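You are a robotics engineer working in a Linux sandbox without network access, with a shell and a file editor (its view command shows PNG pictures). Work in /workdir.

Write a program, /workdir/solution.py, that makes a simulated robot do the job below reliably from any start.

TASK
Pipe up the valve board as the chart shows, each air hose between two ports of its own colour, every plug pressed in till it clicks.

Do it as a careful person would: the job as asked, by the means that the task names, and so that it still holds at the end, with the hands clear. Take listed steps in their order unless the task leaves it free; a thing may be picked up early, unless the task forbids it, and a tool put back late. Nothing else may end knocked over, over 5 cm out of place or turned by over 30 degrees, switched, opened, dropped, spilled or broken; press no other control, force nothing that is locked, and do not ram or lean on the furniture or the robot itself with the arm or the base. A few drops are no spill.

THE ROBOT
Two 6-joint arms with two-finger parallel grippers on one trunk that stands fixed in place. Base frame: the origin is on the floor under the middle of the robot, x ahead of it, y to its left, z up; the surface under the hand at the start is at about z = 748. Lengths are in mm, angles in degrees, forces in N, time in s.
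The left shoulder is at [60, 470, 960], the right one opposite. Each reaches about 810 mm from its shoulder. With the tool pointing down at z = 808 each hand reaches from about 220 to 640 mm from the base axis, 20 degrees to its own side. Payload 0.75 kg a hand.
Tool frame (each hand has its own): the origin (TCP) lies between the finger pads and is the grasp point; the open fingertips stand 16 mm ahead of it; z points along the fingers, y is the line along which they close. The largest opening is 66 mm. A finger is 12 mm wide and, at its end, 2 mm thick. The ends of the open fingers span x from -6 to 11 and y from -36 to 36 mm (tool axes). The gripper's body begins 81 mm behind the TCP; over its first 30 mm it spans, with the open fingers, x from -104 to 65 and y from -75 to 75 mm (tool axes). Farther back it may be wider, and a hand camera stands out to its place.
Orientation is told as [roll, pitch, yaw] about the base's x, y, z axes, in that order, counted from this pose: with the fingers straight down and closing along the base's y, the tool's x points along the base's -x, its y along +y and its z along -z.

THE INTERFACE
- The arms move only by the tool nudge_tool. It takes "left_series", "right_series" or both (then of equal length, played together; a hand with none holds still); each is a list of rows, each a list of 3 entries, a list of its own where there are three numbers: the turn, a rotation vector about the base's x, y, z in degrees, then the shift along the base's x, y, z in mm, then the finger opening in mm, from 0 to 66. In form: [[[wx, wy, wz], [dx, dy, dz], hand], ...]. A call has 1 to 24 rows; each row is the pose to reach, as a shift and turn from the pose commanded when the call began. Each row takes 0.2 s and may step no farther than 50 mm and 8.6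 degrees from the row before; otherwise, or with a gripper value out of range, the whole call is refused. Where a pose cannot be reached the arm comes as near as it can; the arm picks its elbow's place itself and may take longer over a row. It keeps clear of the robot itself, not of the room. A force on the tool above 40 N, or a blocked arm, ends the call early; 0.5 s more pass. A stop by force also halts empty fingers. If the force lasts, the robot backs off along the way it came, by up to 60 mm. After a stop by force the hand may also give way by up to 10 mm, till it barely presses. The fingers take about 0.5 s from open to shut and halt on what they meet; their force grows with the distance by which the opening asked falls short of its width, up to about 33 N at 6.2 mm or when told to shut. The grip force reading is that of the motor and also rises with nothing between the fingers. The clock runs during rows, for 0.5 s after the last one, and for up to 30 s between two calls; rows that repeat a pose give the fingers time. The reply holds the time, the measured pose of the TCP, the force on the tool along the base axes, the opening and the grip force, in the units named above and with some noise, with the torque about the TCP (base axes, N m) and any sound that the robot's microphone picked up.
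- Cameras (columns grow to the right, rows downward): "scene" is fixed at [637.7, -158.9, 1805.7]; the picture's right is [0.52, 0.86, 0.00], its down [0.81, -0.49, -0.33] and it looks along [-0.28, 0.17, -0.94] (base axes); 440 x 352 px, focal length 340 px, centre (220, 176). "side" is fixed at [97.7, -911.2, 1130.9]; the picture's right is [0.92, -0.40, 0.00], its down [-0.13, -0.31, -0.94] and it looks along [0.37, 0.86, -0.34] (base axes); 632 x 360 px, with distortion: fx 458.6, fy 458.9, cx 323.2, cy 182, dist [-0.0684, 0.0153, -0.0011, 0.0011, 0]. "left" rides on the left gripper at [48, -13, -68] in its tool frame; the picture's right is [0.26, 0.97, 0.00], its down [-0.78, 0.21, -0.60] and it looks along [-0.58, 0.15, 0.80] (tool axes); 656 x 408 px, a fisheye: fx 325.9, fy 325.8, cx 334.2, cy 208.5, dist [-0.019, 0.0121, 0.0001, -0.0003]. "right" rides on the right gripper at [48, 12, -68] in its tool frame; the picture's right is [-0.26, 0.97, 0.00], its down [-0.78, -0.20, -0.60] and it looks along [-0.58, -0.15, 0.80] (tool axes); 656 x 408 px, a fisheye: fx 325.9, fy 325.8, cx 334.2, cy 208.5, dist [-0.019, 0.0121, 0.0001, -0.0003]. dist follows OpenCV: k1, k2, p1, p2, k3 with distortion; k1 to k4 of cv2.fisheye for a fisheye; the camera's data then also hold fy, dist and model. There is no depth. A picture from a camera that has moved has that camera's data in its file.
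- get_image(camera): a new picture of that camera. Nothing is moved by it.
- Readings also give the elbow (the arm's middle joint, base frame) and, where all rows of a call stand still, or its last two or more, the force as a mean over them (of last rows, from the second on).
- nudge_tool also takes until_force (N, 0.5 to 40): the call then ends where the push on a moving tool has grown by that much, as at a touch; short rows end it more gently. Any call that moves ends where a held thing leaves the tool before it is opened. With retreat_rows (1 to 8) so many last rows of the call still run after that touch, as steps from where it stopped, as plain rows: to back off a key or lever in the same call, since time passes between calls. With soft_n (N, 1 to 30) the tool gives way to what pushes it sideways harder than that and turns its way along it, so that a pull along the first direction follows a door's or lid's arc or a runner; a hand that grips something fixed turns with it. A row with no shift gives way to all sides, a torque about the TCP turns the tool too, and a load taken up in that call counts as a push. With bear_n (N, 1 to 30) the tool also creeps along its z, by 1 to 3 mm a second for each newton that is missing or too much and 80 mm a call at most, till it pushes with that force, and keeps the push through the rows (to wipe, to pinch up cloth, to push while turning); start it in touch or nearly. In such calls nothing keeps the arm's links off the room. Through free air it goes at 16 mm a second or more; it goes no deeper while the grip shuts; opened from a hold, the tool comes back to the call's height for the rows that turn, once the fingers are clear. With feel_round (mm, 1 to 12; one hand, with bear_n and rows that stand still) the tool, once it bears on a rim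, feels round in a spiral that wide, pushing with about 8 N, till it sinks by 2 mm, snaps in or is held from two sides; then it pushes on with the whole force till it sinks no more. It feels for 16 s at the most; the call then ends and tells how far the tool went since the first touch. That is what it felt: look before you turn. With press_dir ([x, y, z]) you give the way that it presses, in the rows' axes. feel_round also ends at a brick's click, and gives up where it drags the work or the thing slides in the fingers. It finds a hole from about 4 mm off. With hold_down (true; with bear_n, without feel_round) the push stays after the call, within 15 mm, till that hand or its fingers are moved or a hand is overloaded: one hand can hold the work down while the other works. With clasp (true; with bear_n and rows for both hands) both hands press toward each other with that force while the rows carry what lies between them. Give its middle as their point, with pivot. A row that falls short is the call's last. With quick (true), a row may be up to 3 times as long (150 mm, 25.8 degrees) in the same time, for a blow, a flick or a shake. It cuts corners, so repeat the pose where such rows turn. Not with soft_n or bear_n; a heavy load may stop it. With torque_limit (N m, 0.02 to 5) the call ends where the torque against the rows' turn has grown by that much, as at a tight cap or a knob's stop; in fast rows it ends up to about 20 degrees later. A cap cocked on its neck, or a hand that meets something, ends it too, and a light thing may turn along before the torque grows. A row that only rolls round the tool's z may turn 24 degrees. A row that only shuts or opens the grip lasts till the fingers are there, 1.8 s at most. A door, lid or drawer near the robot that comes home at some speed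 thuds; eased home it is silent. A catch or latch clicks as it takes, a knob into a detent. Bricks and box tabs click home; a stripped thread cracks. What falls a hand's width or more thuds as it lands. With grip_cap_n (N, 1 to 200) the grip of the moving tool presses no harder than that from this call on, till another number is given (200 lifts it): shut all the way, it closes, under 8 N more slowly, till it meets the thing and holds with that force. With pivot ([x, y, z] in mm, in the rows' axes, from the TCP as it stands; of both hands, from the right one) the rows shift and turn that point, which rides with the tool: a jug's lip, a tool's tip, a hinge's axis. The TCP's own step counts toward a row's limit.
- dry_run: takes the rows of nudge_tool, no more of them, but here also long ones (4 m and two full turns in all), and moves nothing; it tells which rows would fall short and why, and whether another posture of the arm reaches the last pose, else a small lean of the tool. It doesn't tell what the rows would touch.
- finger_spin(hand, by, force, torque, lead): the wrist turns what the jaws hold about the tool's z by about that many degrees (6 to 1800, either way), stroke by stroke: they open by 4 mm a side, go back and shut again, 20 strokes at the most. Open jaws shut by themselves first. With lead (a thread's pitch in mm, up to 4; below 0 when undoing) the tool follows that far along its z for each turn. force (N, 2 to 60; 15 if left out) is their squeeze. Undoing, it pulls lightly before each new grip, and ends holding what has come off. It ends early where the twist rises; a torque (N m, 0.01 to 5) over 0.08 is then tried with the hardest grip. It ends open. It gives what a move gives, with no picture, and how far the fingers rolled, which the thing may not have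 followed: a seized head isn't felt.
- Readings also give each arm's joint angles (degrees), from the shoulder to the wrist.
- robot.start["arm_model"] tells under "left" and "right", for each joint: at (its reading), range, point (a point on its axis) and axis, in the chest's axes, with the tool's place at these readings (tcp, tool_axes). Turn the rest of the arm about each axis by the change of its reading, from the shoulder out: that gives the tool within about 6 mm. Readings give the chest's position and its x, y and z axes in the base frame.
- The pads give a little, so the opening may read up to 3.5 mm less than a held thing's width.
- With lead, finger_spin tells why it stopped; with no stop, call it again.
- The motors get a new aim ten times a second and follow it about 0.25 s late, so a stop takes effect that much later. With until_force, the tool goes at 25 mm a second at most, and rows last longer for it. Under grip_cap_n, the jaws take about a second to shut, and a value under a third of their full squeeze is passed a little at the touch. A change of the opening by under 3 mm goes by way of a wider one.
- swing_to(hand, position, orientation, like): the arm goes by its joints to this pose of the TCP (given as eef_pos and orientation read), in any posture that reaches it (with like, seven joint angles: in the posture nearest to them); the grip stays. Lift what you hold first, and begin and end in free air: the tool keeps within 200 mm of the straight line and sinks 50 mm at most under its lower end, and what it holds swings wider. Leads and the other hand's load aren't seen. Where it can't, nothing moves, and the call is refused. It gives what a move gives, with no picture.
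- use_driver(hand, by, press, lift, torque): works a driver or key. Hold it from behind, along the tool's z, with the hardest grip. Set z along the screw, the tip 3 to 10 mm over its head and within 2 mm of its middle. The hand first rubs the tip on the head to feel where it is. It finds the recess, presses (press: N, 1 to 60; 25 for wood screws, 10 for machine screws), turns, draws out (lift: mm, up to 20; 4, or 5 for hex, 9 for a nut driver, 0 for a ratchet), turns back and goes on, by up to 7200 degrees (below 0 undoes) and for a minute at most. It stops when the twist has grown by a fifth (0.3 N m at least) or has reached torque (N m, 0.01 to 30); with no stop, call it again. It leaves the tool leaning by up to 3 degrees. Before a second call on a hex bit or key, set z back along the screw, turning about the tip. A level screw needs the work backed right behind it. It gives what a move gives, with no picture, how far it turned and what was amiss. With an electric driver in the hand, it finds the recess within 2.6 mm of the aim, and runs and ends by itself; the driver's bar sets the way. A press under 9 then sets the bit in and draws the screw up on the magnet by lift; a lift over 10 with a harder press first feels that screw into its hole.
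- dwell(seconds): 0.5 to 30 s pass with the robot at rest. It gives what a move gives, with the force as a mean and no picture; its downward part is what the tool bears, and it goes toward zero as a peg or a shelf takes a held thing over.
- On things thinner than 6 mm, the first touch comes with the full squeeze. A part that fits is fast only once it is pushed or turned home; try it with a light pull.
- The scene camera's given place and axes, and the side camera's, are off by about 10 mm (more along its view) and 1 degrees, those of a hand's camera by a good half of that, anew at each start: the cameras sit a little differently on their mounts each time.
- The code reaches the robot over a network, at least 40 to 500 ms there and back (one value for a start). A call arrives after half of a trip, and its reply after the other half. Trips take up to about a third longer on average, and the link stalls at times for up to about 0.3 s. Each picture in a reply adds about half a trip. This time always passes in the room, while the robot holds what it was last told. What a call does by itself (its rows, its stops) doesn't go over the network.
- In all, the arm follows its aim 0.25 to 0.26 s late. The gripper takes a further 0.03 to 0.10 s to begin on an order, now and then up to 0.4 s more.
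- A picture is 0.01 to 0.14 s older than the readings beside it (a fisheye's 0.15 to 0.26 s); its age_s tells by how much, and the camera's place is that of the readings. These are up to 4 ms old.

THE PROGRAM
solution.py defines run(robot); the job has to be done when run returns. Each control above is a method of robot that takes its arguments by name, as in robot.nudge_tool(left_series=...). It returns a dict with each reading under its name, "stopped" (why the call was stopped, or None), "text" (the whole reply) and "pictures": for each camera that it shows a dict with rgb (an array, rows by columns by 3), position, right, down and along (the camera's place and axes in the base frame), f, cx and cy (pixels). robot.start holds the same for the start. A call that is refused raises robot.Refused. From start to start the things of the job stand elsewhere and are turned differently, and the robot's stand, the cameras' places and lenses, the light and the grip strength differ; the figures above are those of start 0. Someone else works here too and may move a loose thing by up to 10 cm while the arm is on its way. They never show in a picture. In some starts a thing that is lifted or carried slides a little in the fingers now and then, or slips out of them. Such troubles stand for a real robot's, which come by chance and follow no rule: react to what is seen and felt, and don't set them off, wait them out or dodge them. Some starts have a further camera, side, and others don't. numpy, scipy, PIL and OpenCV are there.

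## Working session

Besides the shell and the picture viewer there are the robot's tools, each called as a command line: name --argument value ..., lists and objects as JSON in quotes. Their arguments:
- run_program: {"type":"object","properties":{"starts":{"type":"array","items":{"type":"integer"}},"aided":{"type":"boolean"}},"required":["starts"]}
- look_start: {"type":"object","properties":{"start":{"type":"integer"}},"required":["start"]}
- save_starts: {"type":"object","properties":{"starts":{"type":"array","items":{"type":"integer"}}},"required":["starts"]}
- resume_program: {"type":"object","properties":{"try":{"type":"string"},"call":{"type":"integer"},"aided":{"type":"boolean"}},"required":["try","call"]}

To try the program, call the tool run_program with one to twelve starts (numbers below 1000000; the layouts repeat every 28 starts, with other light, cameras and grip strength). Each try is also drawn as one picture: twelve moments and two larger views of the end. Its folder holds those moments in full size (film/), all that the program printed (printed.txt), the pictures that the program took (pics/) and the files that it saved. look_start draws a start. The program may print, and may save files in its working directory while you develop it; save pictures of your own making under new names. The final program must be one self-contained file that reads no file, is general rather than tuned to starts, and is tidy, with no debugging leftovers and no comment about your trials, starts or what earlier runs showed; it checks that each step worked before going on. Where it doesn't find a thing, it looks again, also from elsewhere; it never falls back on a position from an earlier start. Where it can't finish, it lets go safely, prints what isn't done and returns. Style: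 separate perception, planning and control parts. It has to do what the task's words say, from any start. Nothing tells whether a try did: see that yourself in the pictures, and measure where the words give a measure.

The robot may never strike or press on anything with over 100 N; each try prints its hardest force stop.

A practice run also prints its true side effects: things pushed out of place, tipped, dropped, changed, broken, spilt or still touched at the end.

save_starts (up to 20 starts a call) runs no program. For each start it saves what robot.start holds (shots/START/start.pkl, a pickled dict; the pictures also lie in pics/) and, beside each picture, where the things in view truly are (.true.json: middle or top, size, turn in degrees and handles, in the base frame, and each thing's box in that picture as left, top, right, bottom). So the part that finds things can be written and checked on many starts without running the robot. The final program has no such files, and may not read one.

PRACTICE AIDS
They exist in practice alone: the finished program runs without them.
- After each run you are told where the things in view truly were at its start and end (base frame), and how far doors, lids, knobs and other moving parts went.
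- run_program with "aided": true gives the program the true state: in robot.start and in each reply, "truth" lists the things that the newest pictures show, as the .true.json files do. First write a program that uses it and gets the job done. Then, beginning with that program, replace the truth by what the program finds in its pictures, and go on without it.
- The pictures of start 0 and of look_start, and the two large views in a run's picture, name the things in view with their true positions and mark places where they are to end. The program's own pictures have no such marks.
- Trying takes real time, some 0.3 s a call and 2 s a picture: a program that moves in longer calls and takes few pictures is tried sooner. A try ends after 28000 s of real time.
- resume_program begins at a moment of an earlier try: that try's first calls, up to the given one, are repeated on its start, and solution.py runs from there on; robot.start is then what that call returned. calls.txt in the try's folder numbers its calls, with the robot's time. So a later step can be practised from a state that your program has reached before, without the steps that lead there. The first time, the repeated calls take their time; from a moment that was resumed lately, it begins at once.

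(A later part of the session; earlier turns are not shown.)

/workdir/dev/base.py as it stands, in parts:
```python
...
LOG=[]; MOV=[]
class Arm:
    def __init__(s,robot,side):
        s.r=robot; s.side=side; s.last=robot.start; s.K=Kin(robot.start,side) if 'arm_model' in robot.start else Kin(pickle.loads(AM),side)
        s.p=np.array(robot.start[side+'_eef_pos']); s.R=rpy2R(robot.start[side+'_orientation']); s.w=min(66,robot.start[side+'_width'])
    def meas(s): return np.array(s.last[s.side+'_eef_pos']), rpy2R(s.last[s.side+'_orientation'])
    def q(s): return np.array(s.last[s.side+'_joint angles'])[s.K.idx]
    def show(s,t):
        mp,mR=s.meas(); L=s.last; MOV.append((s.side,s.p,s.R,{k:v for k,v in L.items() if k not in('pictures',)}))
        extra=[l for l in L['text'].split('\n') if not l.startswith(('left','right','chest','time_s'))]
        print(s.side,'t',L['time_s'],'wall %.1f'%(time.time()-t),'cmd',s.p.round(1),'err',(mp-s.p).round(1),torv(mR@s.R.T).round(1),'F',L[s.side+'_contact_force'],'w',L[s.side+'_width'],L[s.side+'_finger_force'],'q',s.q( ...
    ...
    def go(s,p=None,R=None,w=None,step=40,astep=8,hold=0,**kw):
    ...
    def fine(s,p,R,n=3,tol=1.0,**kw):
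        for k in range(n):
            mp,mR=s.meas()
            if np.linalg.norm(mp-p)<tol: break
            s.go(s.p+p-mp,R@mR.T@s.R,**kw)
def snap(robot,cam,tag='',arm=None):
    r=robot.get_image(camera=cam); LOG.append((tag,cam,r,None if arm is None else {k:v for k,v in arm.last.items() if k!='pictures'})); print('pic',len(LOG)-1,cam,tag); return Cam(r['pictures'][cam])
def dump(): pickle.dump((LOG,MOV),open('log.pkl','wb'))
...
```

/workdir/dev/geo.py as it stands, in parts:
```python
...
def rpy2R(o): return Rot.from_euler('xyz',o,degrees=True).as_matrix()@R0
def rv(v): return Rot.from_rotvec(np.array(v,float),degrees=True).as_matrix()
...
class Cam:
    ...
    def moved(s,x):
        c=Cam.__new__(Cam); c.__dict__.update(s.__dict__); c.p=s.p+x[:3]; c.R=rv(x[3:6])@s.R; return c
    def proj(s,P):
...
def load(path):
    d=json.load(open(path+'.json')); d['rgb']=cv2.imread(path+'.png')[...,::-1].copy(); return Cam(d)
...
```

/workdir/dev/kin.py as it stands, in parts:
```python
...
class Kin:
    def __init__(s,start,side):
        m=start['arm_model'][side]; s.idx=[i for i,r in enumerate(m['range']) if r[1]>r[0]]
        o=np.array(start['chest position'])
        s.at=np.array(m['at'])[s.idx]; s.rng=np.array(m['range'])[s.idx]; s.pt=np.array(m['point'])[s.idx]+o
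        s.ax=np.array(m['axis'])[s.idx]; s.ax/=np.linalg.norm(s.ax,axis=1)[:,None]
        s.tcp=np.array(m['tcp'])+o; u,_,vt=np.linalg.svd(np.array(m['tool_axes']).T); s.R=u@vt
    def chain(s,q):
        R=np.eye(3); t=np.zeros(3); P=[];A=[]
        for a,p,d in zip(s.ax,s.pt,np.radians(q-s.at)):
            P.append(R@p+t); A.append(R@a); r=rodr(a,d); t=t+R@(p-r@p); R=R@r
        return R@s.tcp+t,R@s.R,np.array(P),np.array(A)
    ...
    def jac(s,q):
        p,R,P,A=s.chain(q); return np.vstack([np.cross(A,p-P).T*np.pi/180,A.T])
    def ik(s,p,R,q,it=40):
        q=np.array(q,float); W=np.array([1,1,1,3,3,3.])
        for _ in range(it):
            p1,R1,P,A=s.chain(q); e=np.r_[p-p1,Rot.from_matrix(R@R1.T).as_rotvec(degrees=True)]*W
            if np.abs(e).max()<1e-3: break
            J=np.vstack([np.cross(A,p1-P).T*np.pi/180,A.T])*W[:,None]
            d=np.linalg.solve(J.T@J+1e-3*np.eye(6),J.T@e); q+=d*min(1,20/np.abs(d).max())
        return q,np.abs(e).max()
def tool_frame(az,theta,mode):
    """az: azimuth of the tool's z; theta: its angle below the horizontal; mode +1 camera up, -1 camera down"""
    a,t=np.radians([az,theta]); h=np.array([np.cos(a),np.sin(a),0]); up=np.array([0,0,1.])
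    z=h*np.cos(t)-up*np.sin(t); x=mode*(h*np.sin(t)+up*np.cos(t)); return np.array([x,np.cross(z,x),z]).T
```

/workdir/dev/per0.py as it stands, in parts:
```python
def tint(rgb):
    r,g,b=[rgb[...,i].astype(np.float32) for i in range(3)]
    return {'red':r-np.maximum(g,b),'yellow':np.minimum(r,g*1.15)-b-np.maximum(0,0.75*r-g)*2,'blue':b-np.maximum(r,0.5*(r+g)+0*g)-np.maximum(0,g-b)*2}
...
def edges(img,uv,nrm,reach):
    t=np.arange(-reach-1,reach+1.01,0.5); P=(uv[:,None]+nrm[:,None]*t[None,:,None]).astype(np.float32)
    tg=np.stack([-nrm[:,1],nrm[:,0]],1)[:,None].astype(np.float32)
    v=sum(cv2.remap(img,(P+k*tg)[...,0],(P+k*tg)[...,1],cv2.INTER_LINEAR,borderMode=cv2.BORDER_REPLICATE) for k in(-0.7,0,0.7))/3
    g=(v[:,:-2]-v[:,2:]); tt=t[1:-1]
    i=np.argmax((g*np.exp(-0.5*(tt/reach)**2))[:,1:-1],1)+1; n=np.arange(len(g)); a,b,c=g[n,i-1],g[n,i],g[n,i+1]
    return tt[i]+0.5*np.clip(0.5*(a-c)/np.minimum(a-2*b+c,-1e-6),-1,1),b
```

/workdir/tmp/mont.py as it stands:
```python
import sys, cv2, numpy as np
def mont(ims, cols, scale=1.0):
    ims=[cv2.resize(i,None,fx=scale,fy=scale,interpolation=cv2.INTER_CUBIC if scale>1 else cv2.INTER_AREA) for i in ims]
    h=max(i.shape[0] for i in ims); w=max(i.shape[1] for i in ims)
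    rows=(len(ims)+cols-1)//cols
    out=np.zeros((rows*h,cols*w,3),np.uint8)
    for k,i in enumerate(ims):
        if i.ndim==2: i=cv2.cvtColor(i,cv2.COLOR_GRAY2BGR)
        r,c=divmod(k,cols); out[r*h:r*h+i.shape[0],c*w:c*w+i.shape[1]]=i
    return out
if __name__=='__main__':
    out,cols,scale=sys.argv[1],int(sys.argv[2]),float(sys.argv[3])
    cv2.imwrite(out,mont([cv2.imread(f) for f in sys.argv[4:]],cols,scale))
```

```bash
cd /workdir; cat >> dev/geo.py <<'E'
def gn(fun,x,it=8,c=2.5,eps=1e-3,nprior=0):
    x=np.array(x,float)
    for k in range(it):
        r=fun(x); J=np.array([(fun(x+eps*e)-r)/eps for e in np.eye(len(x))]).T
        w=1/(1+(r/(c*max(1,2.0**(it/2-k))))**2)
        if nprior: w[-nprior:]=1
        H=J.T@(J*w[:,None]); x=x-np.linalg.solve(H+1e-9*np.eye(len(x)),J.T@(w*r))
    return x
E
sed -i 's/^s=least_squares.*/x=gn(res,x,it=10,nprior=nc*6+3); r=res(x)/' tmp/ba2.py; time python3 tmp/ba2.py
```

```text
0.0768266214410005 0.2257424634178733
P [ 92.93 134.38 788.61]
1A [ 93.09  89.57 788.47]
1B [ 92.54  44.67 789.03]
2A [ 93.    -0.   788.63]
2B [ 93.74 -44.88 787.48]
3A [ 92.77 -89.73 789.02]
3B [  92.93 -134.75  789.22]
CLb [-24.13 -37.24 789.51]
CLy [ -24.11 -115.02  789.  ]
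DOb [-24.12 145.58 789.6 ]
DOy [-24.3   68.24 790.24]
REG [-108.57  106.91  790.98]
SHb [-108.61    3.7   790.61]
SHy [-108.64  -73.73  789.69]
off 12.552777932380192
[[ 451.61  514.97  445.03  437.33  440.83  444.74  445.87  450.38  449.84  443.68  450.24  521.26  441.54  442.84  444.69  435.76  444.57  498.82  446.81  494.26  433.55  439.77  453.13  440.99
   493.98  442.17  447.19  445.21]
 [ -48.88  -56.68   51.91  -46.43  -61.01    0.64  -11.62  -64.66   -9.96  -51.24   44.34  -86.15  -50.22 -106.93  -49.91  -39.38  -49.42    0.07  -49.99  -99.86  -62.     54.    -50.41    1.97
  -101.94 -104.89    1.15  -50.52]
 [   0.45   -2.03   -1.2     0.31    1.11    0.08   -2.94   -0.43   -0.83   -0.21   -0.18    1.69    2.49   -0.74   -0.21    1.91    0.17    0.81    0.53   -0.07    0.26   -0.9     1.29   -0.69
    -0.37   -1.14    0.7     0.18]]
[[ -4.78  -1.88  10.77  -1.99   3.1    8.66]
 [ -9.62   7.28  -4.28   0.94  -0.66   5.17]
 [ 10.31   7.96  15.29  -3.31   3.39  -0.78]
 [-10.31  -7.96   1.63   0.78  -0.13   2.48]
 [  0.05  26.34  -9.68  -1.84  -0.41  -1.08]
 [-24.09  18.01   1.01  -1.62  -2.4   -1.2 ]
 [  1.78   7.73  11.11  -0.28   1.73   1.89]
 [ -9.88   4.72  -5.05   0.66  -1.79   2.11]
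 [ 10.39  25.14  -3.24  -3.34   1.55  -0.36]
 [ -6.51   2.97   3.87  -0.6    1.1    2.65]
 [  4.76   5.71  -3.7    0.04   0.33  -3.41]
 [-11.57   5.7   13.45   2.65   0.11  -3.34]
 [  0.    -0.     0.21  -1.56   1.71  -0.  ]
 [-12.42  18.13 -23.2   -1.18  -1.9   -1.25]
 [ -0.65   4.44  -2.02   0.26  -0.02   1.07]
 [  4.88   6.35   3.58   1.22   1.53   1.18]
 [  4.56  -1.38  -3.34  -0.38  -1.31  -0.52]
 [  3.76  -3.37  16.17  -3.63  -1.92  -1.71]
 [  4.03  -2.24   8.02  -2.38  -0.81  -1.64]
 [ -0.65  -4.8    8.41  -2.06  -0.32  -2.39]
 [  0.21  -3.14   6.74  -2.14  -0.79  -2.46]
 [ -2.23  -1.77   4.53  -1.19  -0.76  -3.13]
 [  4.33   9.56   6.5   -0.58  -1.3   -1.9 ]
 [  3.6    8.59   5.67  -0.47  -1.41  -2.  ]]
real	0m28.959s
user	0m30.051s
sys	0m0.228s
```

```bash
cd /workdir; python3 - <<'E'
import sys; sys.path[:0]=['dev','tmp']
from geo import *; from mont import mont
cams,st,obs,anch=pickle.load(open('tmp/ba1.pkl','rb'))
import collections
print(collections.Counter((a[0],np.sign(a[2][1])) for a in anch))
# truth box vs barrel position
ims=[]
for s,c in [(0,'left'),(4,'left'),(2,'right'),(12,'left'),(13,'left'),(24,'right')]:
    im=cv2.imread(f'shots/{s}/pics/000_{c}.png')
    for t in json.load(open(f'shots/{s}/pics/000_{c}.true.json'))['things']:
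        if 'plug' in t['name'] and 'box' in t:
            b=t['box']; x,y=(b[0]+b[2])//2,(b[1]+b[3])//2
            if 100<x<550 and 30<y<370 and len(ims)<18:
                cr=cv2.resize(im[y-25:y+25,x-35:x+35],None,fx=4,fy=4,interpolation=cv2.INTER_CUBIC)
                cv2.rectangle(cr,((b[0]-x+35)*4,(b[1]-y+25)*4),((b[2]-x+35)*4,(b[3]-y+25)*4),(255,0,255),1); ims.append(cr)
cv2.imwrite('tmp/a.png',mont(ims,6))
E
```

```text
Counter({(17, np.float64(-1.0)): 4, (30, np.float64(1.0)): 4, (33, np.float64(1.0)): 4, (47, np.float64(1.0)): 4, (0, np.float64(1.0)): 3, (15, np.float64(1.0)): 3, (21, np.float64(1.0)): 3, (23, np.float64(1.0)): 3, (26, np.float64(1.0)): 3, (27, np.float64(-1.0)): 3, (28, np.float64(1.0)): 3, (38, np.float64(1.0)): 3, (42, np.float64(1.0)): 3, (8, np.float64(-1.0)): 2, (37, np.float64(1.0)): 2, (8, np.float64(1.0)): 1, (24, np.float64(-1.0)): 1, (24, np.float64(1.0)): 1, (41, np.float64(1.0)): 1, (46, np.float64(1.0)): 1})
```

View /workdir/tmp/a.png

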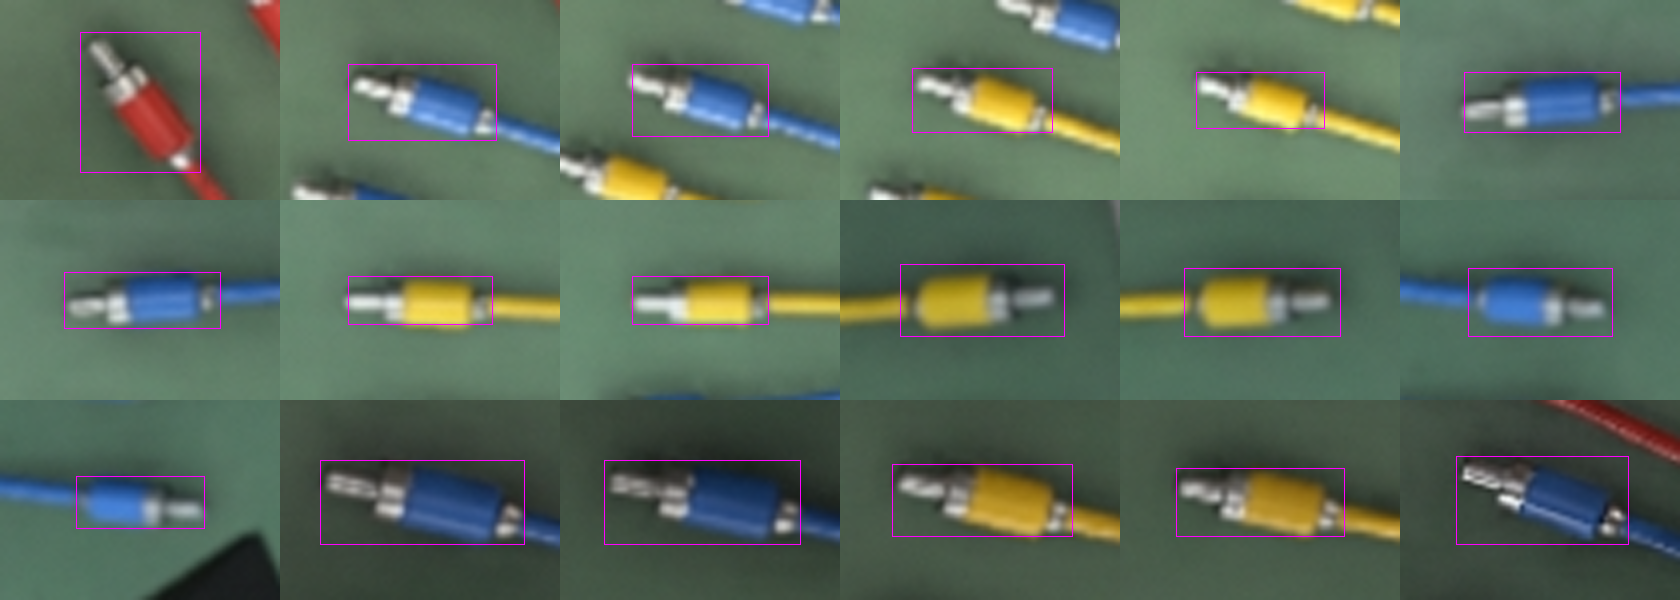

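```bash
cd /workdir; cat > dev/per1.py <<'E'
PORTS={'P':(93,135,'red'),'1A':(93,90,'blue'),'1B':(93,45,'yellow'),'2A':(93,0,'blue'),'2B':(93,-45,'yellow'),'3A':(93,-90,'blue'),'3B':(93,-135,'yellow'),
 'CLb':(-24.2,-37.3,'blue'),'CLy':(-24.2,-115.1,'yellow'),'DOb':(-24.2,145.9,'blue'),'DOy':(-24.2,68.3,'yellow'),'REG':(-108.8,107.1,'red'),'SHb':(-108.8,3.7,'blue'),'SHy':(-108.8,-73.9,'yellow')}
NAMES=list(PORTS); COL=[PORTS[n][2] for n in NAMES]
MODEL=np.array([[PORTS[n][0],PORTS[n][1],0.] for n in NAMES])
UP=np.array([0,0,1.])
CAP=[(0,5.8),(-1.3,7.3),(-3.5,7.5),(-5,6.7)]; HOLE=3.6
def unit(v): return v/np.linalg.norm(v,axis=-1,keepdims=True)
def circle(c,axis,r,n=32):
    u=unit(np.cross(axis,[0.6,0.8,0] if abs(axis[2])>0.7 else UP)); v=np.cross(axis,u); a=np.arange(n)*2*np.pi/n
    return c+r*(np.outer(np.cos(a),u)+np.outer(np.sin(a),v))
def outline(cam,P,n):
    uv=cam.proj(P); h=cv2.convexHull(uv.astype(np.float32),returnPoints=False).ravel(); h=np.r_[h,h[0]]
    s=np.r_[0,np.cumsum(np.linalg.norm(np.diff(uv[h],axis=0),axis=1))]
    def at(t): return np.stack([np.interp(t%s[-1],s,P[h,k]) for k in range(3)],1)
    t=np.arange(n)*s[-1]/n; Q=at(t); d=unit(cam.proj(at(t+1))-cam.proj(at(t-1))); q=cam.proj(Q); nrm=np.c_[d[:,1],-d[:,0]]
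    return Q,nrm*np.sign(((q-q.mean(0))*nrm).sum())
def cap_points(p,cap=None): return np.vstack([circle(p+h*UP,UP,r) for h,r in (cap or CAP)])
def inside(cam,uv,m=4): return (uv[...,0]>m)&(uv[...,0]<cam.rgb.shape[1]-m)&(uv[...,1]>m)&(uv[...,1]<cam.rgb.shape[0]-m)
def maps(cam):
    if not hasattr(cam,'T'):
        im=cv2.GaussianBlur(cam.rgb.astype(np.float32),(0,0),0.6); cam.T=tint(im); V=im.max(2); cam.V=V; cam.N={c:np.clip(t/(V+20),0,0.45) for c,t in cam.T.items()}
    return cam.T,cam.N
def cap_candidates(cam,p,col,reach):
    T,N=maps(cam); uv=cam.proj(cap_points(p)); c=uv.mean(0); h=int(np.abs(uv-c).max()*1.5)+3; R=int(reach)
    if not inside(cam,c,-R/2) or h>80: return []
    m=np.zeros((2*h+1,2*h+1),np.uint8); cv2.fillConvexPoly(m,cv2.convexHull(((uv-c+h)*16).astype(np.int32)),1,shift=4)
    k=max(2,h//4); band=cv2.dilate(m,cv2.getStructuringElement(cv2.MORPH_ELLIPSE,(2*k+1,2*k+1)))-m
    cv2.fillConvexPoly(m,cv2.convexHull(((cam.proj(circle(p,UP,HOLE))-c+h)*16).astype(np.int32)),0,shift=4)
    t=(m/m.sum()-band/band.sum()).astype(np.float32)
    M=np.float32([[1,0,h+R-c[0]],[0,1,h+R-c[1]]]); patch=cv2.warpAffine(N[col],M,(2*(h+R)+1,)*2)
    sc=cv2.matchTemplate(patch,t,cv2.TM_CCORR); pk=(sc==cv2.dilate(sc,np.ones((9,9))))&(sc>0.12)
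    out=[(sc[i,j],cam.proj(p)+[j-R,i-R]) for i,j in zip(*np.nonzero(pk))]
    return sorted(out,key=lambda o:-o[0])[:3]
def fit_camera(cam,W,sig_p=5.,sig_r=2.,dbg=None,cap=None,plugged=()):
    T,N=maps(cam); sig=np.array([sig_p]*3+[sig_r]*3)
    cand=[]
    for k,p in enumerate(W):
        d=np.linalg.norm(p-cam.p)
        if (p-cam.p)@cam.R[:,2]<0.3*d: continue
        for s,uv in cap_candidates(cam,p,COL[k],min(70,2.5*cam.f[0]*np.hypot(sig_p/d,np.radians(sig_r)))): cand.append((k,s,uv,d))
    if not cand: return None
    K=np.array([c[0] for c in cand]); S=np.array([c[1] for c in cand]); UV=np.array([c[2] for c in cand]); tol=np.array([1.5+cam.f[0]*1.2/c[3] for c in cand])
    u0=cam.proj(W[K]); J=np.stack([(cam.moved(e*0.01).proj(W[K])-u0)/0.01 for e in np.diag(sig)],-1); E=UV-u0
    def solve(I):
        A=(J[I]/(0.5*tol[I,None,None])).reshape(-1,6); return np.linalg.solve(A.T@A+np.eye(6),A.T@(E[I]/(0.5*tol[I,None])).ravel())
    best=(-1,None,None); import itertools
    for I in itertools.chain(([i] for i in range(len(K))),itertools.combinations(range(len(K)),2)):
        I=list(I)
        if len(set(K[I]))<len(I): continue
        for g in(3,1.5,1):
            x=solve(I); e=np.linalg.norm(J@x-E,axis=1)/tol; I=[i for i in np.nonzero(e<g)[0] if e[i]==e[K==K[i]].min()]
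            if not I: break
        sc=sum(min(S[i],0.3)/0.3*(1-0.5*e[i]**2) for i in I)-0.05*x@x
        if I and sc>best[0]: best=(sc,I,x)
    if best[1] is None: return None
    I=best[1]; x=gn(lambda x:np.r_[((cam.moved(x*sig).proj(W[K[I]])-UV[I])/(0.5*tol[I,None])).ravel(),x],best[2],it=3,nprior=6)
    for reach in(4,2.5,2):
        c=cam.moved(x*sig); Ps=[];Ns=[];Us=[];Ws=[];ids=[]
        for k in K[I]:
            Q,n=outline(c,cap_points(W[k],cap),24)
            if k not in plugged:
                Q2,n2=outline(c,circle(W[k],UP,HOLE),12); Q=np.vstack([Q,Q2]); n=np.vstack([n,-n2])
            uv=c.proj(Q); d,g=edges(T[COL[k]],uv,n,reach); w=np.clip(g/max(np.percentile(g,75),5),0,1)**1.5*inside(cam,uv)
            Ps.append(Q);Ns.append(n);Us.append(uv+n*d[:,None]);Ws.append(w);ids+=[k]*len(Q)
        Ps,Ns,Us,Ws=map(np.concatenate,(Ps,Ns,Us,Ws))
        f=lambda x:np.r_[((cam.moved(x*sig).proj(Ps)-Us)*Ns).sum(1)*Ws/0.8,x]
        x=gn(f,x,it=3,c=1.0,nprior=6)
    c=cam.moved(x*sig); c.x=x*sig; c.used=K[I]; r=f(x); c.rms=np.sqrt((r[:-6]**2).sum()/(Ws**2).sum())*0.8; c.fit=(Ps,Ns,Us,Ws,np.array(ids))
    Jx=np.array([(f(x+1e-3*e)-r)/1e-3 for e in np.eye(6)]).T; c.cov=np.linalg.inv(Jx.T@Jx)*np.outer(sig,sig)
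    return c
BARREL_R,BARREL_L,NOSE=6.0,19.0,24.0
def barrel_contour(cam,c,a,R=None,L=None):
    R=R or BARREL_R; L=L or BARREL_L
    e=cam.p-c; w=e-a*(e@a); dist=np.linalg.norm(w); w/=dist; u=np.cross(a,w); lim=np.arccos(min(1,R/dist))
    ring=lambda s,t:c+a*s+R*(np.outer(np.cos(t),w)+np.outer(np.sin(t),u))
    t=np.linspace(-1,1,11)*lim*0.75; s=np.linspace(-0.38,0.38,9)*L
    parts=[(ring(L/2,t),a*np.ones((11,1)))]
    if e@a<-L/2-0.2*dist: tt=np.r_[np.linspace(1.7,2.2,4),-np.linspace(1.7,2.2,4)]; parts.append((ring(-L/2,tt),ring(-L/2,tt)-(c-a*L/2)))
    else: parts.append((ring(-L/2,t),-a*np.ones((11,1))))
    for sg in(1,-1): parts.append((ring(0,np.array([sg*lim]))+np.outer(s,a),sg*u*np.ones((9,1))))
    Q=np.vstack([p[0] for p in parts]); out=np.vstack([p[1] for p in parts]); part=np.concatenate([[i]*len(p[0]) for i,p in enumerate(parts)])
    rad=Q-c-np.outer((Q-c)@a,a); tg=np.where((part<2)[:,None],np.cross(a,rad),a)
    uv=cam.proj(Q); d=unit(cam.proj(Q+0.05*unit(tg))-uv); n=np.c_[d[:,1],-d[:,0]]; n*=np.sign(((cam.proj(Q+0.05*unit(out))-uv)*n).sum(1))[:,None]
    return Q,n,part
def fit_plug(cam,col,c0,a0,sig_p,sig_r,reaches=(8,5,3,2),R=None,L=None):
    T,N=maps(cam); sig=np.r_[np.ones(3)*sig_p,np.ones(3)*sig_r]; x=np.zeros(6)
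    for reach in reaches:
        c=c0+x[:3]*sig[:3]; Rm=rv(x[3:]*sig[3:]); Q,n,part=barrel_contour(cam,c,Rm@a0,R,L); loc=(Q-c)@Rm
        uv=cam.proj(Q); d,g=edges(N[col] if reach>3 else T[col]/(cv2.dilate(T[col],np.ones((7,7))).clip(0)+10),uv,n,reach); w=np.clip(g/max(np.percentile(g,60),0.02),0,1)*inside(cam,uv); U=uv+n*d[:,None]
        f=lambda x:np.r_[((cam.proj(c0+x[:3]*sig[:3]+loc@rv(x[3:]*sig[3:]).T)-U)*n).sum(1)*w/0.8,x]
        x=gn(f,x,it=3,c=max(1,reach/3),nprior=6)
    return c0+x[:3]*sig[:3],rv(x[3:]*sig[3:])@a0,(U,w,f(x)[:-6])
E
cat > tmp/t1.py <<'E'
import sys; sys.path[:0]=['dev','tmp']
from geo import *; from mont import mont
exec(open('dev/per0.py').read()); exec(open('dev/per1.py').read())
import glob
W=MODEL@rv([0,0,0.45]).T+[451.6,-49,789]
ims=[]; fits=[]
for f in sorted(glob.glob('runs/003_start0/pics/0[0-3]*_left.png'))[1:13]+['runs/004_start0/pics/037_left.png','runs/004_start0/pics/038_right.png']:
    cam=load(f[:-4]); c=fit_camera(cam,W,8,2.5)
    if c is None: print(f,'none'); continue
    print(f[-14:],c.x,len(c.used),round(c.rms,2)); fits.append(c)
    im=cv2.resize(cam.rgb[...,::-1],None,fx=4,fy=4,interpolation=cv2.INTER_CUBIC)
    for p,u,w in zip(c.proj(c.fit[0]),c.fit[2],c.fit[3]):
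        cv2.circle(im,tuple(((p+.5)*4-.5).astype(int)),1,(255,0,255),-1)
        if w>0.3: cv2.circle(im,tuple(((u+.5)*4-.5).astype(int)),1,(0,255,0),-1)
    k=min(c.used,key=lambda k:np.linalg.norm(W[k]-c.p)); u=(c.proj(W[k])*4).astype(int).clip(130,[2490,1500]); ims.append(im[u[1]-130:u[1]+130,u[0]-130:u[0]+130])
cv2.imwrite('tmp/a.png',mont(ims,7))
# cap profile
def cost(p):
    global HOLE
    cap=[(0,p[0]),(p[1],p[2]),(p[3],p[4]),(p[5],p[6])]; r=[]
    for c,x in zip(fits,p[8:].reshape(-1,6)):
        Ps,Ns,Us,Ws,ids=c.fit; cc=c.moved(x)
        for k in set(ids):
            m=np.nonzero(ids==k)[0]; o,h=m[:24],m[24:]
            r.append(((cc.proj(cap_points(W[k],cap))@Ns[o].T).max(0)-(Us[o]*Ns[o]).sum(1))*Ws[o]/0.4)
            r.append(((cc.proj(circle(W[k],UP,p[7]))@-Ns[h].T).max(0)+(Us[h]*Ns[h]).sum(1))*Ws[h]/0.4)
    return np.r_[np.concatenate(r),(p-p0)/1.0]
p0=np.r_[5.8,-1.3,7.3,-3.5,7.5,-5,6.7,3.6,np.zeros(6*len(fits))]
p=gn(cost,p0,it=4,nprior=len(p0),eps=0.02); print(p[:8])
E
time python3 tmp/t1.py
```

```text
s/004_left.png [ 0.32 -1.52 14.36 -3.95 -2.49 -1.63] 10 0.71
s/007_left.png [ 1.76 -0.56  5.27 -2.78 -1.4  -1.64] 7 0.83
s/009_left.png [-2.98 -1.74  6.05 -1.92 -0.87 -2.38] 5 0.66
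s/011_left.png [-2.56 -4.54  5.77 -2.29 -0.79 -2.33] 11 0.77
s/014_left.png [-1.07 -2.39  5.09 -2.39 -1.11 -2.46] 9 0.88
s/016_left.png [-0.31 -0.46  5.58 -1.95 -1.17 -2.32] 5 0.87
s/018_left.png [ 4.61  1.35 11.95 -1.26  2.73 -3.16] 5 0.62
s/021_left.png [-4.05 -1.08  2.49 -1.28 -1.59 -3.16] 7 0.85
s/023_left.png [ 1.82 10.98  3.85 -0.77 -2.14 -2.07] 13 0.66
s/026_left.png [ 1.96  9.85  3.26 -0.87 -2.04 -2.05] 11 0.81
s/028_left.png [ 3.58 13.22  3.6  -0.46 -2.09 -1.95] 10 0.67
s/030_left.png [-0.36 11.69  2.35 -0.78 -2.24 -1.99] 10 0.68
s/037_left.png [-11.23  -1.04   2.68   1.2    3.46  -3.  ] 7 0.74
/038_right.png [ 5.06  2.45 -1.25  1.58 -0.15  0.28] 10 0.72
[ 7.08 -1.11  7.67 -2.72  7.78 -4.47  6.39  4.13]
real	1m8.626s
user	1m7.123s
sys	0m0.818s
```

View /workdir/tmp/a.png

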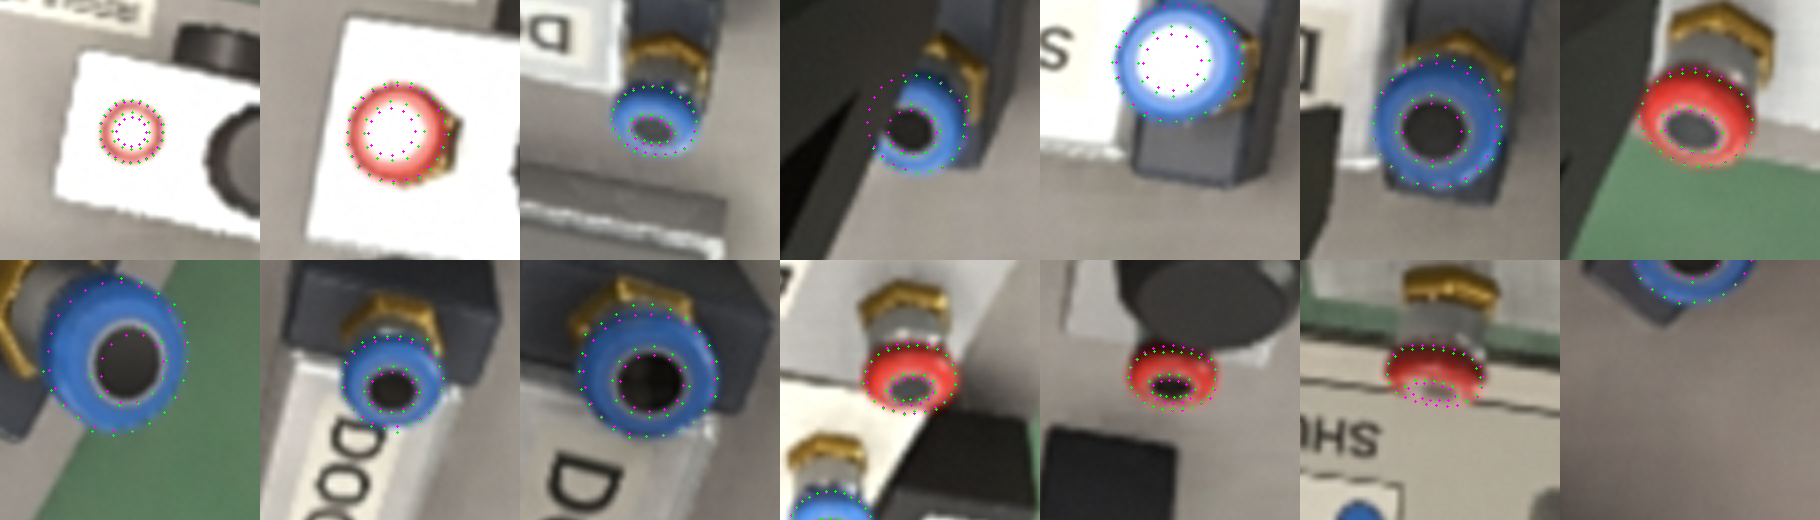

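```bash
cd /workdir; cat runs/004_start0/calls.txt | tail -8; python3 - <<'E'
import sys; sys.path[:0]=['dev','tmp']
from geo import *; from kin import *
for s in (0,17):
    d=pickle.load(open(f'shots/{s}/start.pkl','rb')); LOG,MOV=pickle.load(open(f'runs/004_start{s}/log.pkl','rb'))
    K=Kin(d,'left'); qp=K.at
    for side,p,R,r in MOV:
        if side!='left': continue
        q=np.array(r['left_joint angles'])[K.idx]; qc,e=K.ik(p,R,q); pm,Rm=np.array(r['left_eef_pos']),rpy2R(r['left_orientation']); qm,_=K.ik(pm,Rm,q)
        J=K.jac(q)*180/np.pi; J[:3]/=1000; J[3:]*=np.pi/180
        tau=J.T@np.r_[r['left_contact_force'],r['left_torque']]
        print('dq',(q-qp).round(1),'\tlag',(qc-qm).round(2),'\ttau',tau.round(2),'\tikerr',(qm-q).round(2)); qp=q
E
```

```text
28 23.7 s get_image
29 23.9 s get_image
30 25.5 s nudge_tool
31 28.4 s nudge_tool
32 28.6 s get_image
33 28.8 s get_image
34 29.1 s get_image
35 29.3 s get_image
dq [-0.  0.  0.  0. -0. -0.] 	lag [ 0.05 -0.03  0.04 -0.08 -0.07  0.05] 	tau [-0.1   0.24  0.18 -0.13 -0.15  0.02] 	ikerr [-0.01 -0.05  0.07  0.02 -0.04 -0.06]
dq [-31.4  24.7   0.8  39.4 -26.8  30.5] 	lag [-0.24 -0.1  -0.1   0.63  0.09  0.19] 	tau [-0.39 -2.42 -2.3   0.5  -0.45 -0.05] 	ikerr [-0.    0.02  0.04  0.07 -0.07 -0.1 ]
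dq [-0.5  6.4  5.   5.5 -8.1 -9.5] 	lag [-0.14 -0.29  0.11  0.23 -0.03  0.01] 	tau [-0.12 -3.1  -2.63  0.7  -0.26 -0.05] 	ikerr [-0.03  0.08 -0.02 -0.05 -0.04  0.04]
dq [-0.2  0.1  0.1  0.  -0.1  0. ] 	lag [-0.15 -0.56  0.01  0.35  0.11  0.14] 	tau [-0.34 -1.57 -1.9   0.43 -0.51 -0.04] 	ikerr [ 0.03 -0.04  0.08  0.06 -0.11 -0.08]
dq [0.  0.  0.  0.  0.  0.4] 	lag [-0.12 -0.87 -0.08  0.49  0.17 -0.02] 	tau [-0.4  -0.57 -1.2   0.31 -0.73  0.05] 	ikerr [-0.    0.01  0.06  0.05 -0.04 -0.19]
dq [ 0.   0.   0.   0.5  0.2 -0.3] 	lag [-0.11 -1.12 -0.22  0.16  0.09  0.01] 	tau [ 0.19  0.24 -0.32  0.05 -0.4  -0.01] 	ikerr [ 0.02 -0.04  0.11  0.01 -0.08 -0.08]
dq [ 0.   1.5 -0.6  0.3 -0.8 -1.1] 	lag [-0.05 -0.39 -0.71  0.4  -0.29 -0.24] 	tau [ 1.9   0.43  3.93 -0.65  2.84 -0.03] 	ikerr [-0.03  0.03  0.01 -0.02 -0.04 -0.07]
dq [ 0.   1.  -1.   0.  -0.1 -0.1] 	lag [ 0.02 -0.54 -0.37  0.56 -0.55 -0.39] 	tau [ 1.47  0.05  3.9  -0.72  2.92 -0.03] 	ikerr [-0.03 -0.06  0.1   0.02 -0.03 -0.  ]
dq [ 0.   0.5 -0.1  0.3 -0.3 -0.4] 	lag [ 0.01 -0.52 -0.17  0.72 -0.76 -0.54] 	tau [ 1.61 -0.24  3.52 -0.59  2.81 -0.06] 	ikerr [-0.03  0.05 -0.06 -0.11  0.08  0.02]
dq [ 0.   0.6  0.   0.2 -0.3 -0.5] 	lag [ 0.02 -0.46 -0.2   0.75 -0.78 -0.58] 	tau [ 1.7   0.01  3.56 -0.61  2.72 -0.05] 	ikerr [-0.04  0.02 -0.11 -0.01  0.02  0.04]
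dq [ 0.   0.6 -0.1  0.4 -0.4 -0.5] 	lag [ 0.03 -0.44 -0.35  0.67 -0.63 -0.53] 	tau [ 1.65  0.25  4.1  -0.77  2.96 -0.03] 	ikerr [-0.04  0.04  0.04  0.   -0.09 -0.03]
dq [-0.1  0.5 -0.2  0.3 -0.2 -0.5] 	lag [ 0.06 -0.26 -0.26  0.68 -0.78 -0.5 ] 	tau [ 1.04 -0.83  2.87 -0.55  2.53 -0.05] 	ikerr [ 0.03  0.02  0.04  0.02 -0.11 -0.07]
dq [ 0.   0.1  0.   0.4 -0.2 -0.4] 	lag [ 0.13  0.32 -0.35  0.68 -1.05 -0.73] 	tau [-0.21 -4.62  1.28 -0.24  2.95  0.02] 	ikerr [-0.05 -0.02  0.   -0.05  0.    0.04]
dq [ 0.   0.1  0.   0.5 -0.4 -0.4] 	lag [ 0.09  0.25 -0.34  0.2  -0.69 -0.26] 	tau [ 0.19 -3.53  0.5   0.04  1.98  0.02] 	ikerr [-0.   -0.04 -0.01 -0.07  0.05 -0.03]
dq [ 0.  -5.4  0.  -4.6  5.   6.8] 	lag [ 0.07 -2.91  0.02  0.18  0.05  0.26] 	tau [-0.68  2.8  -0.09 -0.18 -1.51  0.06] 	ikerr [ 0.02  0.02 -0.07  0.04  0.04  0.03]
dq [ 17.1  -3.9 -13.2 -42.5  16.3  42.7] 	lag [ 0.28 -1.42 -0.93 -0.65  0.3   0.48] 	tau [ 0.17  2.42  3.92  0.13  1.95 -0.03] 	ikerr [-0.06  0.02 -0.06 -0.01  0.07 -0.02]
dq [  9.1  13.  -20.9 -23.7  25.   10.3] 	lag [ 0.2  -0.11 -1.29 -0.75  0.72 -0.04] 	tau [-2.05  2.48  5.65  0.47  4.17 -0.04] 	ikerr [-0.05  0.02 -0.03 -0.01 -0.01  0.04]
dq [ 13.7 -16.9  46.8 -53.1 -50.4 -13.3] 	lag [ 0.12 -2.76  0.34 -0.63 -0.26  0.15] 	tau [ 2.31  2.4  -2.37 -0.45 -2.31  0.06] 	ikerr [ 0.02  0.04  0.08 -0.05 -0.1   0.05]
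dq [0. 0. 0. 0. 0. 0.] 	lag [-0.04 -0.04  0.08  0.08 -0.1  -0.04] 	tau [-0.14  0.77  1.21  0.    0.23 -0.02] 	ikerr [ 0.04  0.05 -0.11 -0.04  0.1  -0.01]
dq [-30.8  29.6   0.   40.3 -33.2  44.2] 	lag [-0.13 -0.27  0.02  0.43 -0.36  0.63] 	tau [-0.52 -1.97 -1.35  0.21  0.07 -0.06] 	ikerr [ 0.04  0.    0.02 -0.05 -0.02  0.06]
dq [-0.2  6.8  4.3  5.3 -8.1 -8.5] 	lag [-0.09 -0.58  0.6   0.86 -0.52 -0.64] 	tau [-0.05 -2.71 -2.12  0.55 -0.05 -0.05] 	ikerr [ 0.03 -0.02 -0.01 -0.06  0.1   0.02]
dq [-0.1  0.   0.9  1.2 -0.5 -1.2] 	lag [-0.05 -1.14  0.31  0.52 -0.41 -0.09] 	tau [-0.71 -1.02 -2.17  0.35 -0.78 -0.05] 	ikerr [ 0.01 -0.02 -0.02 -0.04 -0.03  0.01]
dq [0.  0.  0.  0.  0.  0.2] 	lag [ 0.03 -1.74 -0.01  0.01 -0.35  0.41] 	tau [ 0.26  1.11  0.24 -0.   -0.23  0.01] 	ikerr [-0.04  0.03 -0.02  0.1   0.02 -0.1 ]
dq [ 0.   0.   0.  -0.2 -0.1  0.5] 	lag [ 0.11 -2.34 -0.27 -0.23 -0.24  0.36] 	tau [-1.01  2.07 -0.27 -0.1  -0.97  0.05] 	ikerr [-0.04  0.04 -0.1   0.02  0.09 -0.05]
dq [ 0.   0.  -0.9  0.4 -0.9 -1.1] 	lag [ 0.04 -0.26 -0.96  0.09 -0.02 -0.11] 	tau [ 0.9  -0.67  2.95 -0.52  2.47 -0.04] 	ikerr [-0.03  0.06 -0.05 -0.04 -0.02 -0.01]
dq [ 0.   2.3 -1.3 -0.1  0.  -0.2] 	lag [-0.04 -0.45 -0.42  0.4   0.25 -0.31] 	tau [ 1.09 -0.27  2.93 -0.52  1.86  0.01] 	ikerr [-0.02  0.01 -0.05 -0.   -0.02  0.03]
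dq [ 0.   0.   0.   0.4  0.2 -0.2] 	lag [-0.09 -0.65  0.02  0.21  0.27 -0.11] 	tau [-0.59 -1.44 -0.56 -0.13 -0.21 -0.12] 	ikerr [-0.03  0.05 -0.    0.08  0.04 -0.14]
dq [ 0.   0.5  0.   0.4  0.1 -0.4] 	lag [-0.11 -0.47 -0.07  0.26 -0.11 -0.45] 	tau [ 0.24 -1.66 -0.48  0.18  0.53 -0.02] 	ikerr [-0.02  0.    0.02 -0.   -0.06  0.04]
dq [ 0.   0.5  0.   0.5 -0.4 -0.8] 	lag [-0.11 -0.33 -0.2   0.11 -0.07 -0.2 ] 	tau [ 0.45 -2.09 -1.5   0.47  0.21 -0.04] 	ikerr [-0.01 -0.    0.08  0.02 -0.07  0.04]
dq [ 0.   0.8  0.   0.3 -0.4 -0.5] 	lag [-0.08 -0.36 -0.33  0.19 -0.08 -0.22] 	tau [ 0.89 -1.45  0.45  0.06  1.24 -0.04] 	ikerr [-0.05 -0.12  0.11  0.   -0.02 -0.  ]
dq [-0.1  0.2  0.   0.2 -0.2 -0.6] 	lag [-0.05 -0.06 -0.31  0.28 -0.31 -0.19] 	tau [ 0.26 -3.02  0.46  0.01  1.77 -0.01] 	ikerr [ 0.02  0.03 -0.02  0.08  0.05  0.03]
dq [-0.1  0.1  0.   0.5  0.  -0.5] 	lag [ 0.06  0.53 -0.46  0.17 -0.63 -0.21] 	tau [ 0.06 -4.9   1.32 -0.18  2.94  0.02] 	ikerr [ 0.02 -0.01  0.    0.06  0.02 -0.01]
dq [ 0.   0.1 -0.1  0.3  0.1 -0.2] 	lag [ 0.05  0.42 -0.44 -0.13 -0.67 -0.03] 	tau [ 1.26 -4.06  2.03 -0.1   3.29  0.02] 	ikerr [ 0.02  0.01  0.08  0.06 -0.04  0.02]
dq [ 0.1 -5.2  0.2 -5.   4.6  7.1] 	lag [-0.03 -2.88 -0.26 -0.05  0.39  0.59] 	tau [-0.17  2.97  0.59 -0.25 -1.08  0.03] 	ikerr [-0.   -0.03  0.02 -0.05 -0.07  0.12]
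dq [ 16.4  -4.1 -13.1 -44.   18.1  44.6] 	lag [ 0.23 -1.35 -1.09 -0.46  0.83  0.18] 	tau [ 0.21  2.71  3.44  0.08  1.34 -0.  ] 	ikerr [ 0.02  0.01 -0.1   0.    0.08 -0.09]
dq [  8.6  15.  -24.8 -22.3  28.7   8.7] 	lag [ 0.24 -0.46 -0.66 -0.67  0.51  0.02] 	tau [-1.85  1.58  4.69  0.22  3.78 -0.05] 	ikerr [-0.04  0.1  -0.12 -0.03  0.04 -0.07]
dq [ 24.6 -18.5  49.8 -54.1 -53.3 -16.6] 	lag [ 0.14 -2.66  0.37 -0.94 -0.3   0.11] 	tau [ 1.52  2.34 -2.1  -0.45 -1.96  0.05] 	ikerr [ 0.01  0.02 -0.08  0.1   0.06 -0.07]
```

```bash
cd /workdir; sed -i 's/^CAP=.*/CAP=[(0,6.7),(-1.1,7.6),(-2.8,7.75),(-4.5,6.5)]; HOLE=4.1/' dev/per1.py
python3 - <<'E'
import pickle
d=pickle.load(open('/workdir/shots/0/start.pkl','rb'))
open('/workdir/dev/am.py','w').write('AM='+repr(pickle.dumps({k:d[k] for k in('arm_model','chest position')}))+'\n')
E
cat > dev/exp.py <<'E'
def measure(robot,L,W,k,pl,corr):
    cam=snap(robot,L.side,'hover',L); mp,mR=L.meas()
    c=fit_camera(cam.moved(corr),W,4,1.5); corr=corr+c.x
    pc,pa,_=fit_plug(cam,COL[k],mp+mR@pl[0],mR@pl[1],4,4)
    pl=(mR.T@(pc-mp),mR.T@pa)
    D=c.R@cam.R.T
    port=cam.p+D.T@(W[k]-c.p); down=D.T@-UP
    tip=pc+pa*NOSE
    print('corr',corr,len(c.used),round(c.rms,2),'plug',pl,'tip-port',D@(tip-port),'axis',D@pa)
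    return pl,corr,port,down
def hoverpose(L,pl,port,down,h):
    mp,mR=L.meas(); a=mR@pl[1]; ax=np.cross(a,down); R=rv(unit(ax)*np.degrees(np.arcsin(np.linalg.norm(ax))))@mR
    return port-down*h-R@(pl[0]+pl[1]*NOSE),R
E
cat dev/geo.py dev/kin.py dev/am.py dev/base.py dev/per0.py dev/per1.py dev/exp.py > solution.py; cat >> solution.py <<'E'
def run(robot):
    L=Arm(robot,'left'); Rr=Arm(robot,'right')
    L.p=np.array([450,100,880.]); L.R=tool_frame(0,35,-1); L.w=0
    Rr.p=np.array([430,-60,900.]); Rr.R=tool_frame(60,75,-1)
    W=MODEL@rv([0,0,0.45]).T+[451.6,-49,789]; k=NAMES.index('1B')
    Rr.go([480,-130,850],tool_frame(70,50,-1))
    pl=(np.array([-1,0,11.]),np.array([np.sin(np.radians(55)),0,np.cos(np.radians(55))])); corr=np.array([-11,-1,2.7,1.2,3.4,-3])
    R=tool_frame(-30,35,-1)
    L.go(W[k]+[8,5,50]-R@(pl[0]+pl[1]*NOSE),R,step=25)
    for h in(15,10,8):
        pl,corr,port,down=measure(robot,L,W,k,pl,corr)
        p,R=hoverpose(L,pl,port,down,h); L.fine(p,R,n=4,step=10)
    pl,corr,port,down=measure(robot,L,W,k,pl,corr)
    snap(robot,'right','look',Rr)
    z=[[0,0,0],[0,0,0],0]
    t=time.time(); L.last=robot.nudge_tool(left_series=[z]*3,bear_n=15,feel_round=4,press_dir=[float(v) for v in down]); L.show(t)
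    snap(robot,'right','look',Rr); pl,corr,port,down=measure(robot,L,W,k,pl,corr); snap(robot,'side')
    dump()
E
```

```text
(no output)
```

resume_program --try "004_start0" --call 31 --aided true

```text
start 0: the program ran to its end; ended at 49 s after 21 calls; force stops 0; side effects: air plug door b is still touched; picture: runs/005_start0/film.png
truly, at the start (base frame, mm): red air hose middle [346.0, 304.0, 746.0]; red hose plug middle [255.0, 225.0, 746.0], turned -39.0 degrees; red hose plug middle [292.0, 197.0, 746.0], turned -37.0 degrees; blue air hose middle [413.0, 336.0, 745.0]; blue hose plug middle [384.0, 223.0, 747.0], turned -10.0 degrees; blue hose plug middle [423.0, 215.0, 746.0], turned -5.0 degrees; yellow air hose middle [347.0, -436.0, 744.0]; yellow hose plug middle [295.0, -327.0, 746.0], turned 16.0 degrees; yellow hose plug middle [330.0, -320.0, 746.0], turned 19.0 degrees; blue air hose middle [409.0, -410.0, 745.0]; blue hose plug middle [398.0, -293.0, 746.0], turned -4.0 degrees; blue hose plug middle [413.0, -292.0, 746.0], turned 6.0 degrees; yellow air hose middle [496.0, 311.0, 744.0]; yellow hose plug middle [457.0, 197.0, 746.0], turned -8.0 degrees; yellow hose plug middle [502.0, 191.0, 746.0], turned -8.0 degrees; blue air hose middle [612.0, 321.0, 744.0]
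truly, at the end (base frame, mm): red air hose middle [346.0, 304.0, 746.0]; red hose plug middle [255.0, 225.0, 746.0], turned -39.0 degrees; red hose plug middle [292.0, 197.0, 746.0], turned -37.0 degrees; blue air hose middle [413.0, 336.0, 745.0]; blue hose plug middle [384.0, 223.0, 747.0], turned -10.0 degrees; blue hose plug middle [423.0, 215.0, 746.0], turned -5.0 degrees; yellow air hose middle [347.0, -436.0, 744.0]; yellow hose plug middle [295.0, -327.0, 746.0], turned 16.0 degrees; yellow hose plug middle [330.0, -320.0, 746.0], turned 19.0 degrees; blue air hose middle [409.0, -410.0, 745.0]; blue hose plug middle [398.0, -293.0, 746.0], turned -4.0 degrees; blue hose plug middle [413.0, -292.0, 746.0], turned 6.0 degrees; yellow air hose middle [579.0, 59.0, 882.0]; yellow hose plug middle [547.0, -14.0, 797.0], turned 179.0 degrees; blue air hose middle [612.0, 321.0, 744.0]; blue hose plug middle [562.0, 212.0, 746.0], turned -13.0 degrees
48.6  74.6 -81.9  14.9  93.1] stop None []
left t 36.4 wall 2.8 cmd [545.1  -0.2 846.3] err [ -3.    0.2 -10.8] [ 0.6  0.7 -0.3] F [-0.1, -0.1, 1.1] w 12.6 33.4 q [ 48.7  48.6  74.7 -80.3  15.2  91.6] stop None []
pic 1 left hover
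corr [-10.66   4.78  -1.7    1.28   1.26  -3.42] 7 0.86 plug (array([-1.58,  3.72, 14.24]), array([0.81, 0.04, 0.59])) tip-port [-1.91  0.46 11.2 ] axis [ 0.02  0.03 -1.  ]
left t 37.8 wall 3.3 cmd [547.6   0.3 845.3] err [ -2.1   1.3 -10. ] [0.7 0.6 0. ] F [2.2, -4.4, 0.5] w 12.6 33.2 q [ 48.   48.7  74.8 -81.5  13.8  94. ] stop None []
left t 38.7 wall 2.5 cmd [546.7  -0.7 844.4] err [-1.1  2.4 -9.3] [0.7 0.4 0.4] F [0.5, -0.3, 2.4] w 12.6 33.8 q [ 48.   48.7  74.8 -81.9  13.8  94.5] stop None []
left t 39.6 wall 2.8 cmd [545.6  -1.8 843.8] err [ -1.5   2.9 -10.1] [0.7 0.9 0.5] F [-1.4, 1.3, 4.1] w 12.6 32.6 q [ 48.   48.7  74.8 -80.3  13.5  93.1] stop None []
left t 40.5 wall 2.7 cmd [546.1  -2.3 844.6] err [-0.8  2.4 -8.8] [0.5 0.5 0.4] F [0.7, -2.0, 0.5] w 12.6 33.4 q [ 48.   48.7  74.9 -83.8  13.4  96.1] stop None []
pic 2 left hover
corr [-11.07   5.38  -2.09   1.33   1.13  -3.39] 7 0.92 plug (array([-1.92,  3.7 , 14.29]), array([0.79, 0.04, 0.61])) tip-port [ 1.21 -0.22 11.52] axis [ 0.03 -0.01 -1.  ]
left t 41.9 wall 3.2 cmd [545.8  -2.6 841.4] err [ -3.3   3.5 -10.5] [1.  0.7 0.3] F [-8.1, 10.7, 7.0] w 12.6 33.0 q [ 48.   48.8  74.3 -72.7  13.5  85.2] stop None []
left t 43.0 wall 3.8 cmd [548.2  -3.6 843.2] err [ -2.9   2.7 -10.3] [0.7 0.9 0.2] F [-4.8, 5.3, 4.9] w 12.6 33.5 q [ 47.8  49.1  73.6 -72.8  13.1  85.6] stop None []
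pic 3 left hover
corr [-10.71   4.8   -1.89   1.01   0.63  -3.36] 7 0.89 plug (array([-2.28,  3.81, 13.9 ]), array([0.78, 0.03, 0.62])) tip-port [ 1.13 -1.99  9.93] axis [ 0.02 -0.03 -1.  ]
pic 4 right look
left t 48.4 wall 15.1 cmd [548.2  -3.6 843.2] err [  2.9  -0.5 -30.6] [-1.  -1.2  0.2] F [-3.2, 1.3, 1.7] w 12.6 33.0 q [ 47.6  52.6  72.7 -96.1  12.6 108.9] stop stopped in row 3 (left hand): it sank and bears again, or is held from two sides; the commanded pose is now the measured one ['the left tool went since the first touch: [2.7, -2.2, -6.1]', 'stopped in row 3 (left hand): it sank and bears again, or is held from two sides; the commanded pose is now the measured one']
pic 5 right look
pic 6 left hover
corr [-12.13   6.    -6.56   1.71  -0.84  -3.63] 6 0.97 plug (array([-1.73,  4.17, 13.75]), array([0.79, 0.03, 0.61])) tip-port [  6.65  -4.5  -13.02] axis [ 0.06 -0.05 -1.  ]
pic 7 side
```

```bash
cd /workdir; P=runs/005_start0/pics; python3 tmp/mont.py tmp/a.png 3 1 $(ls $P/*.png | tail -6); cat runs/005_start0/calls.txt | tail -8
```

```text
45 41.9 s nudge_tool
46 43.0 s nudge_tool
47 43.2 s get_image
48 43.7 s get_image
49 48.4 s nudge_tool
50 48.5 s get_image
51 48.8 s get_image
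52 49.2 s get_image
```

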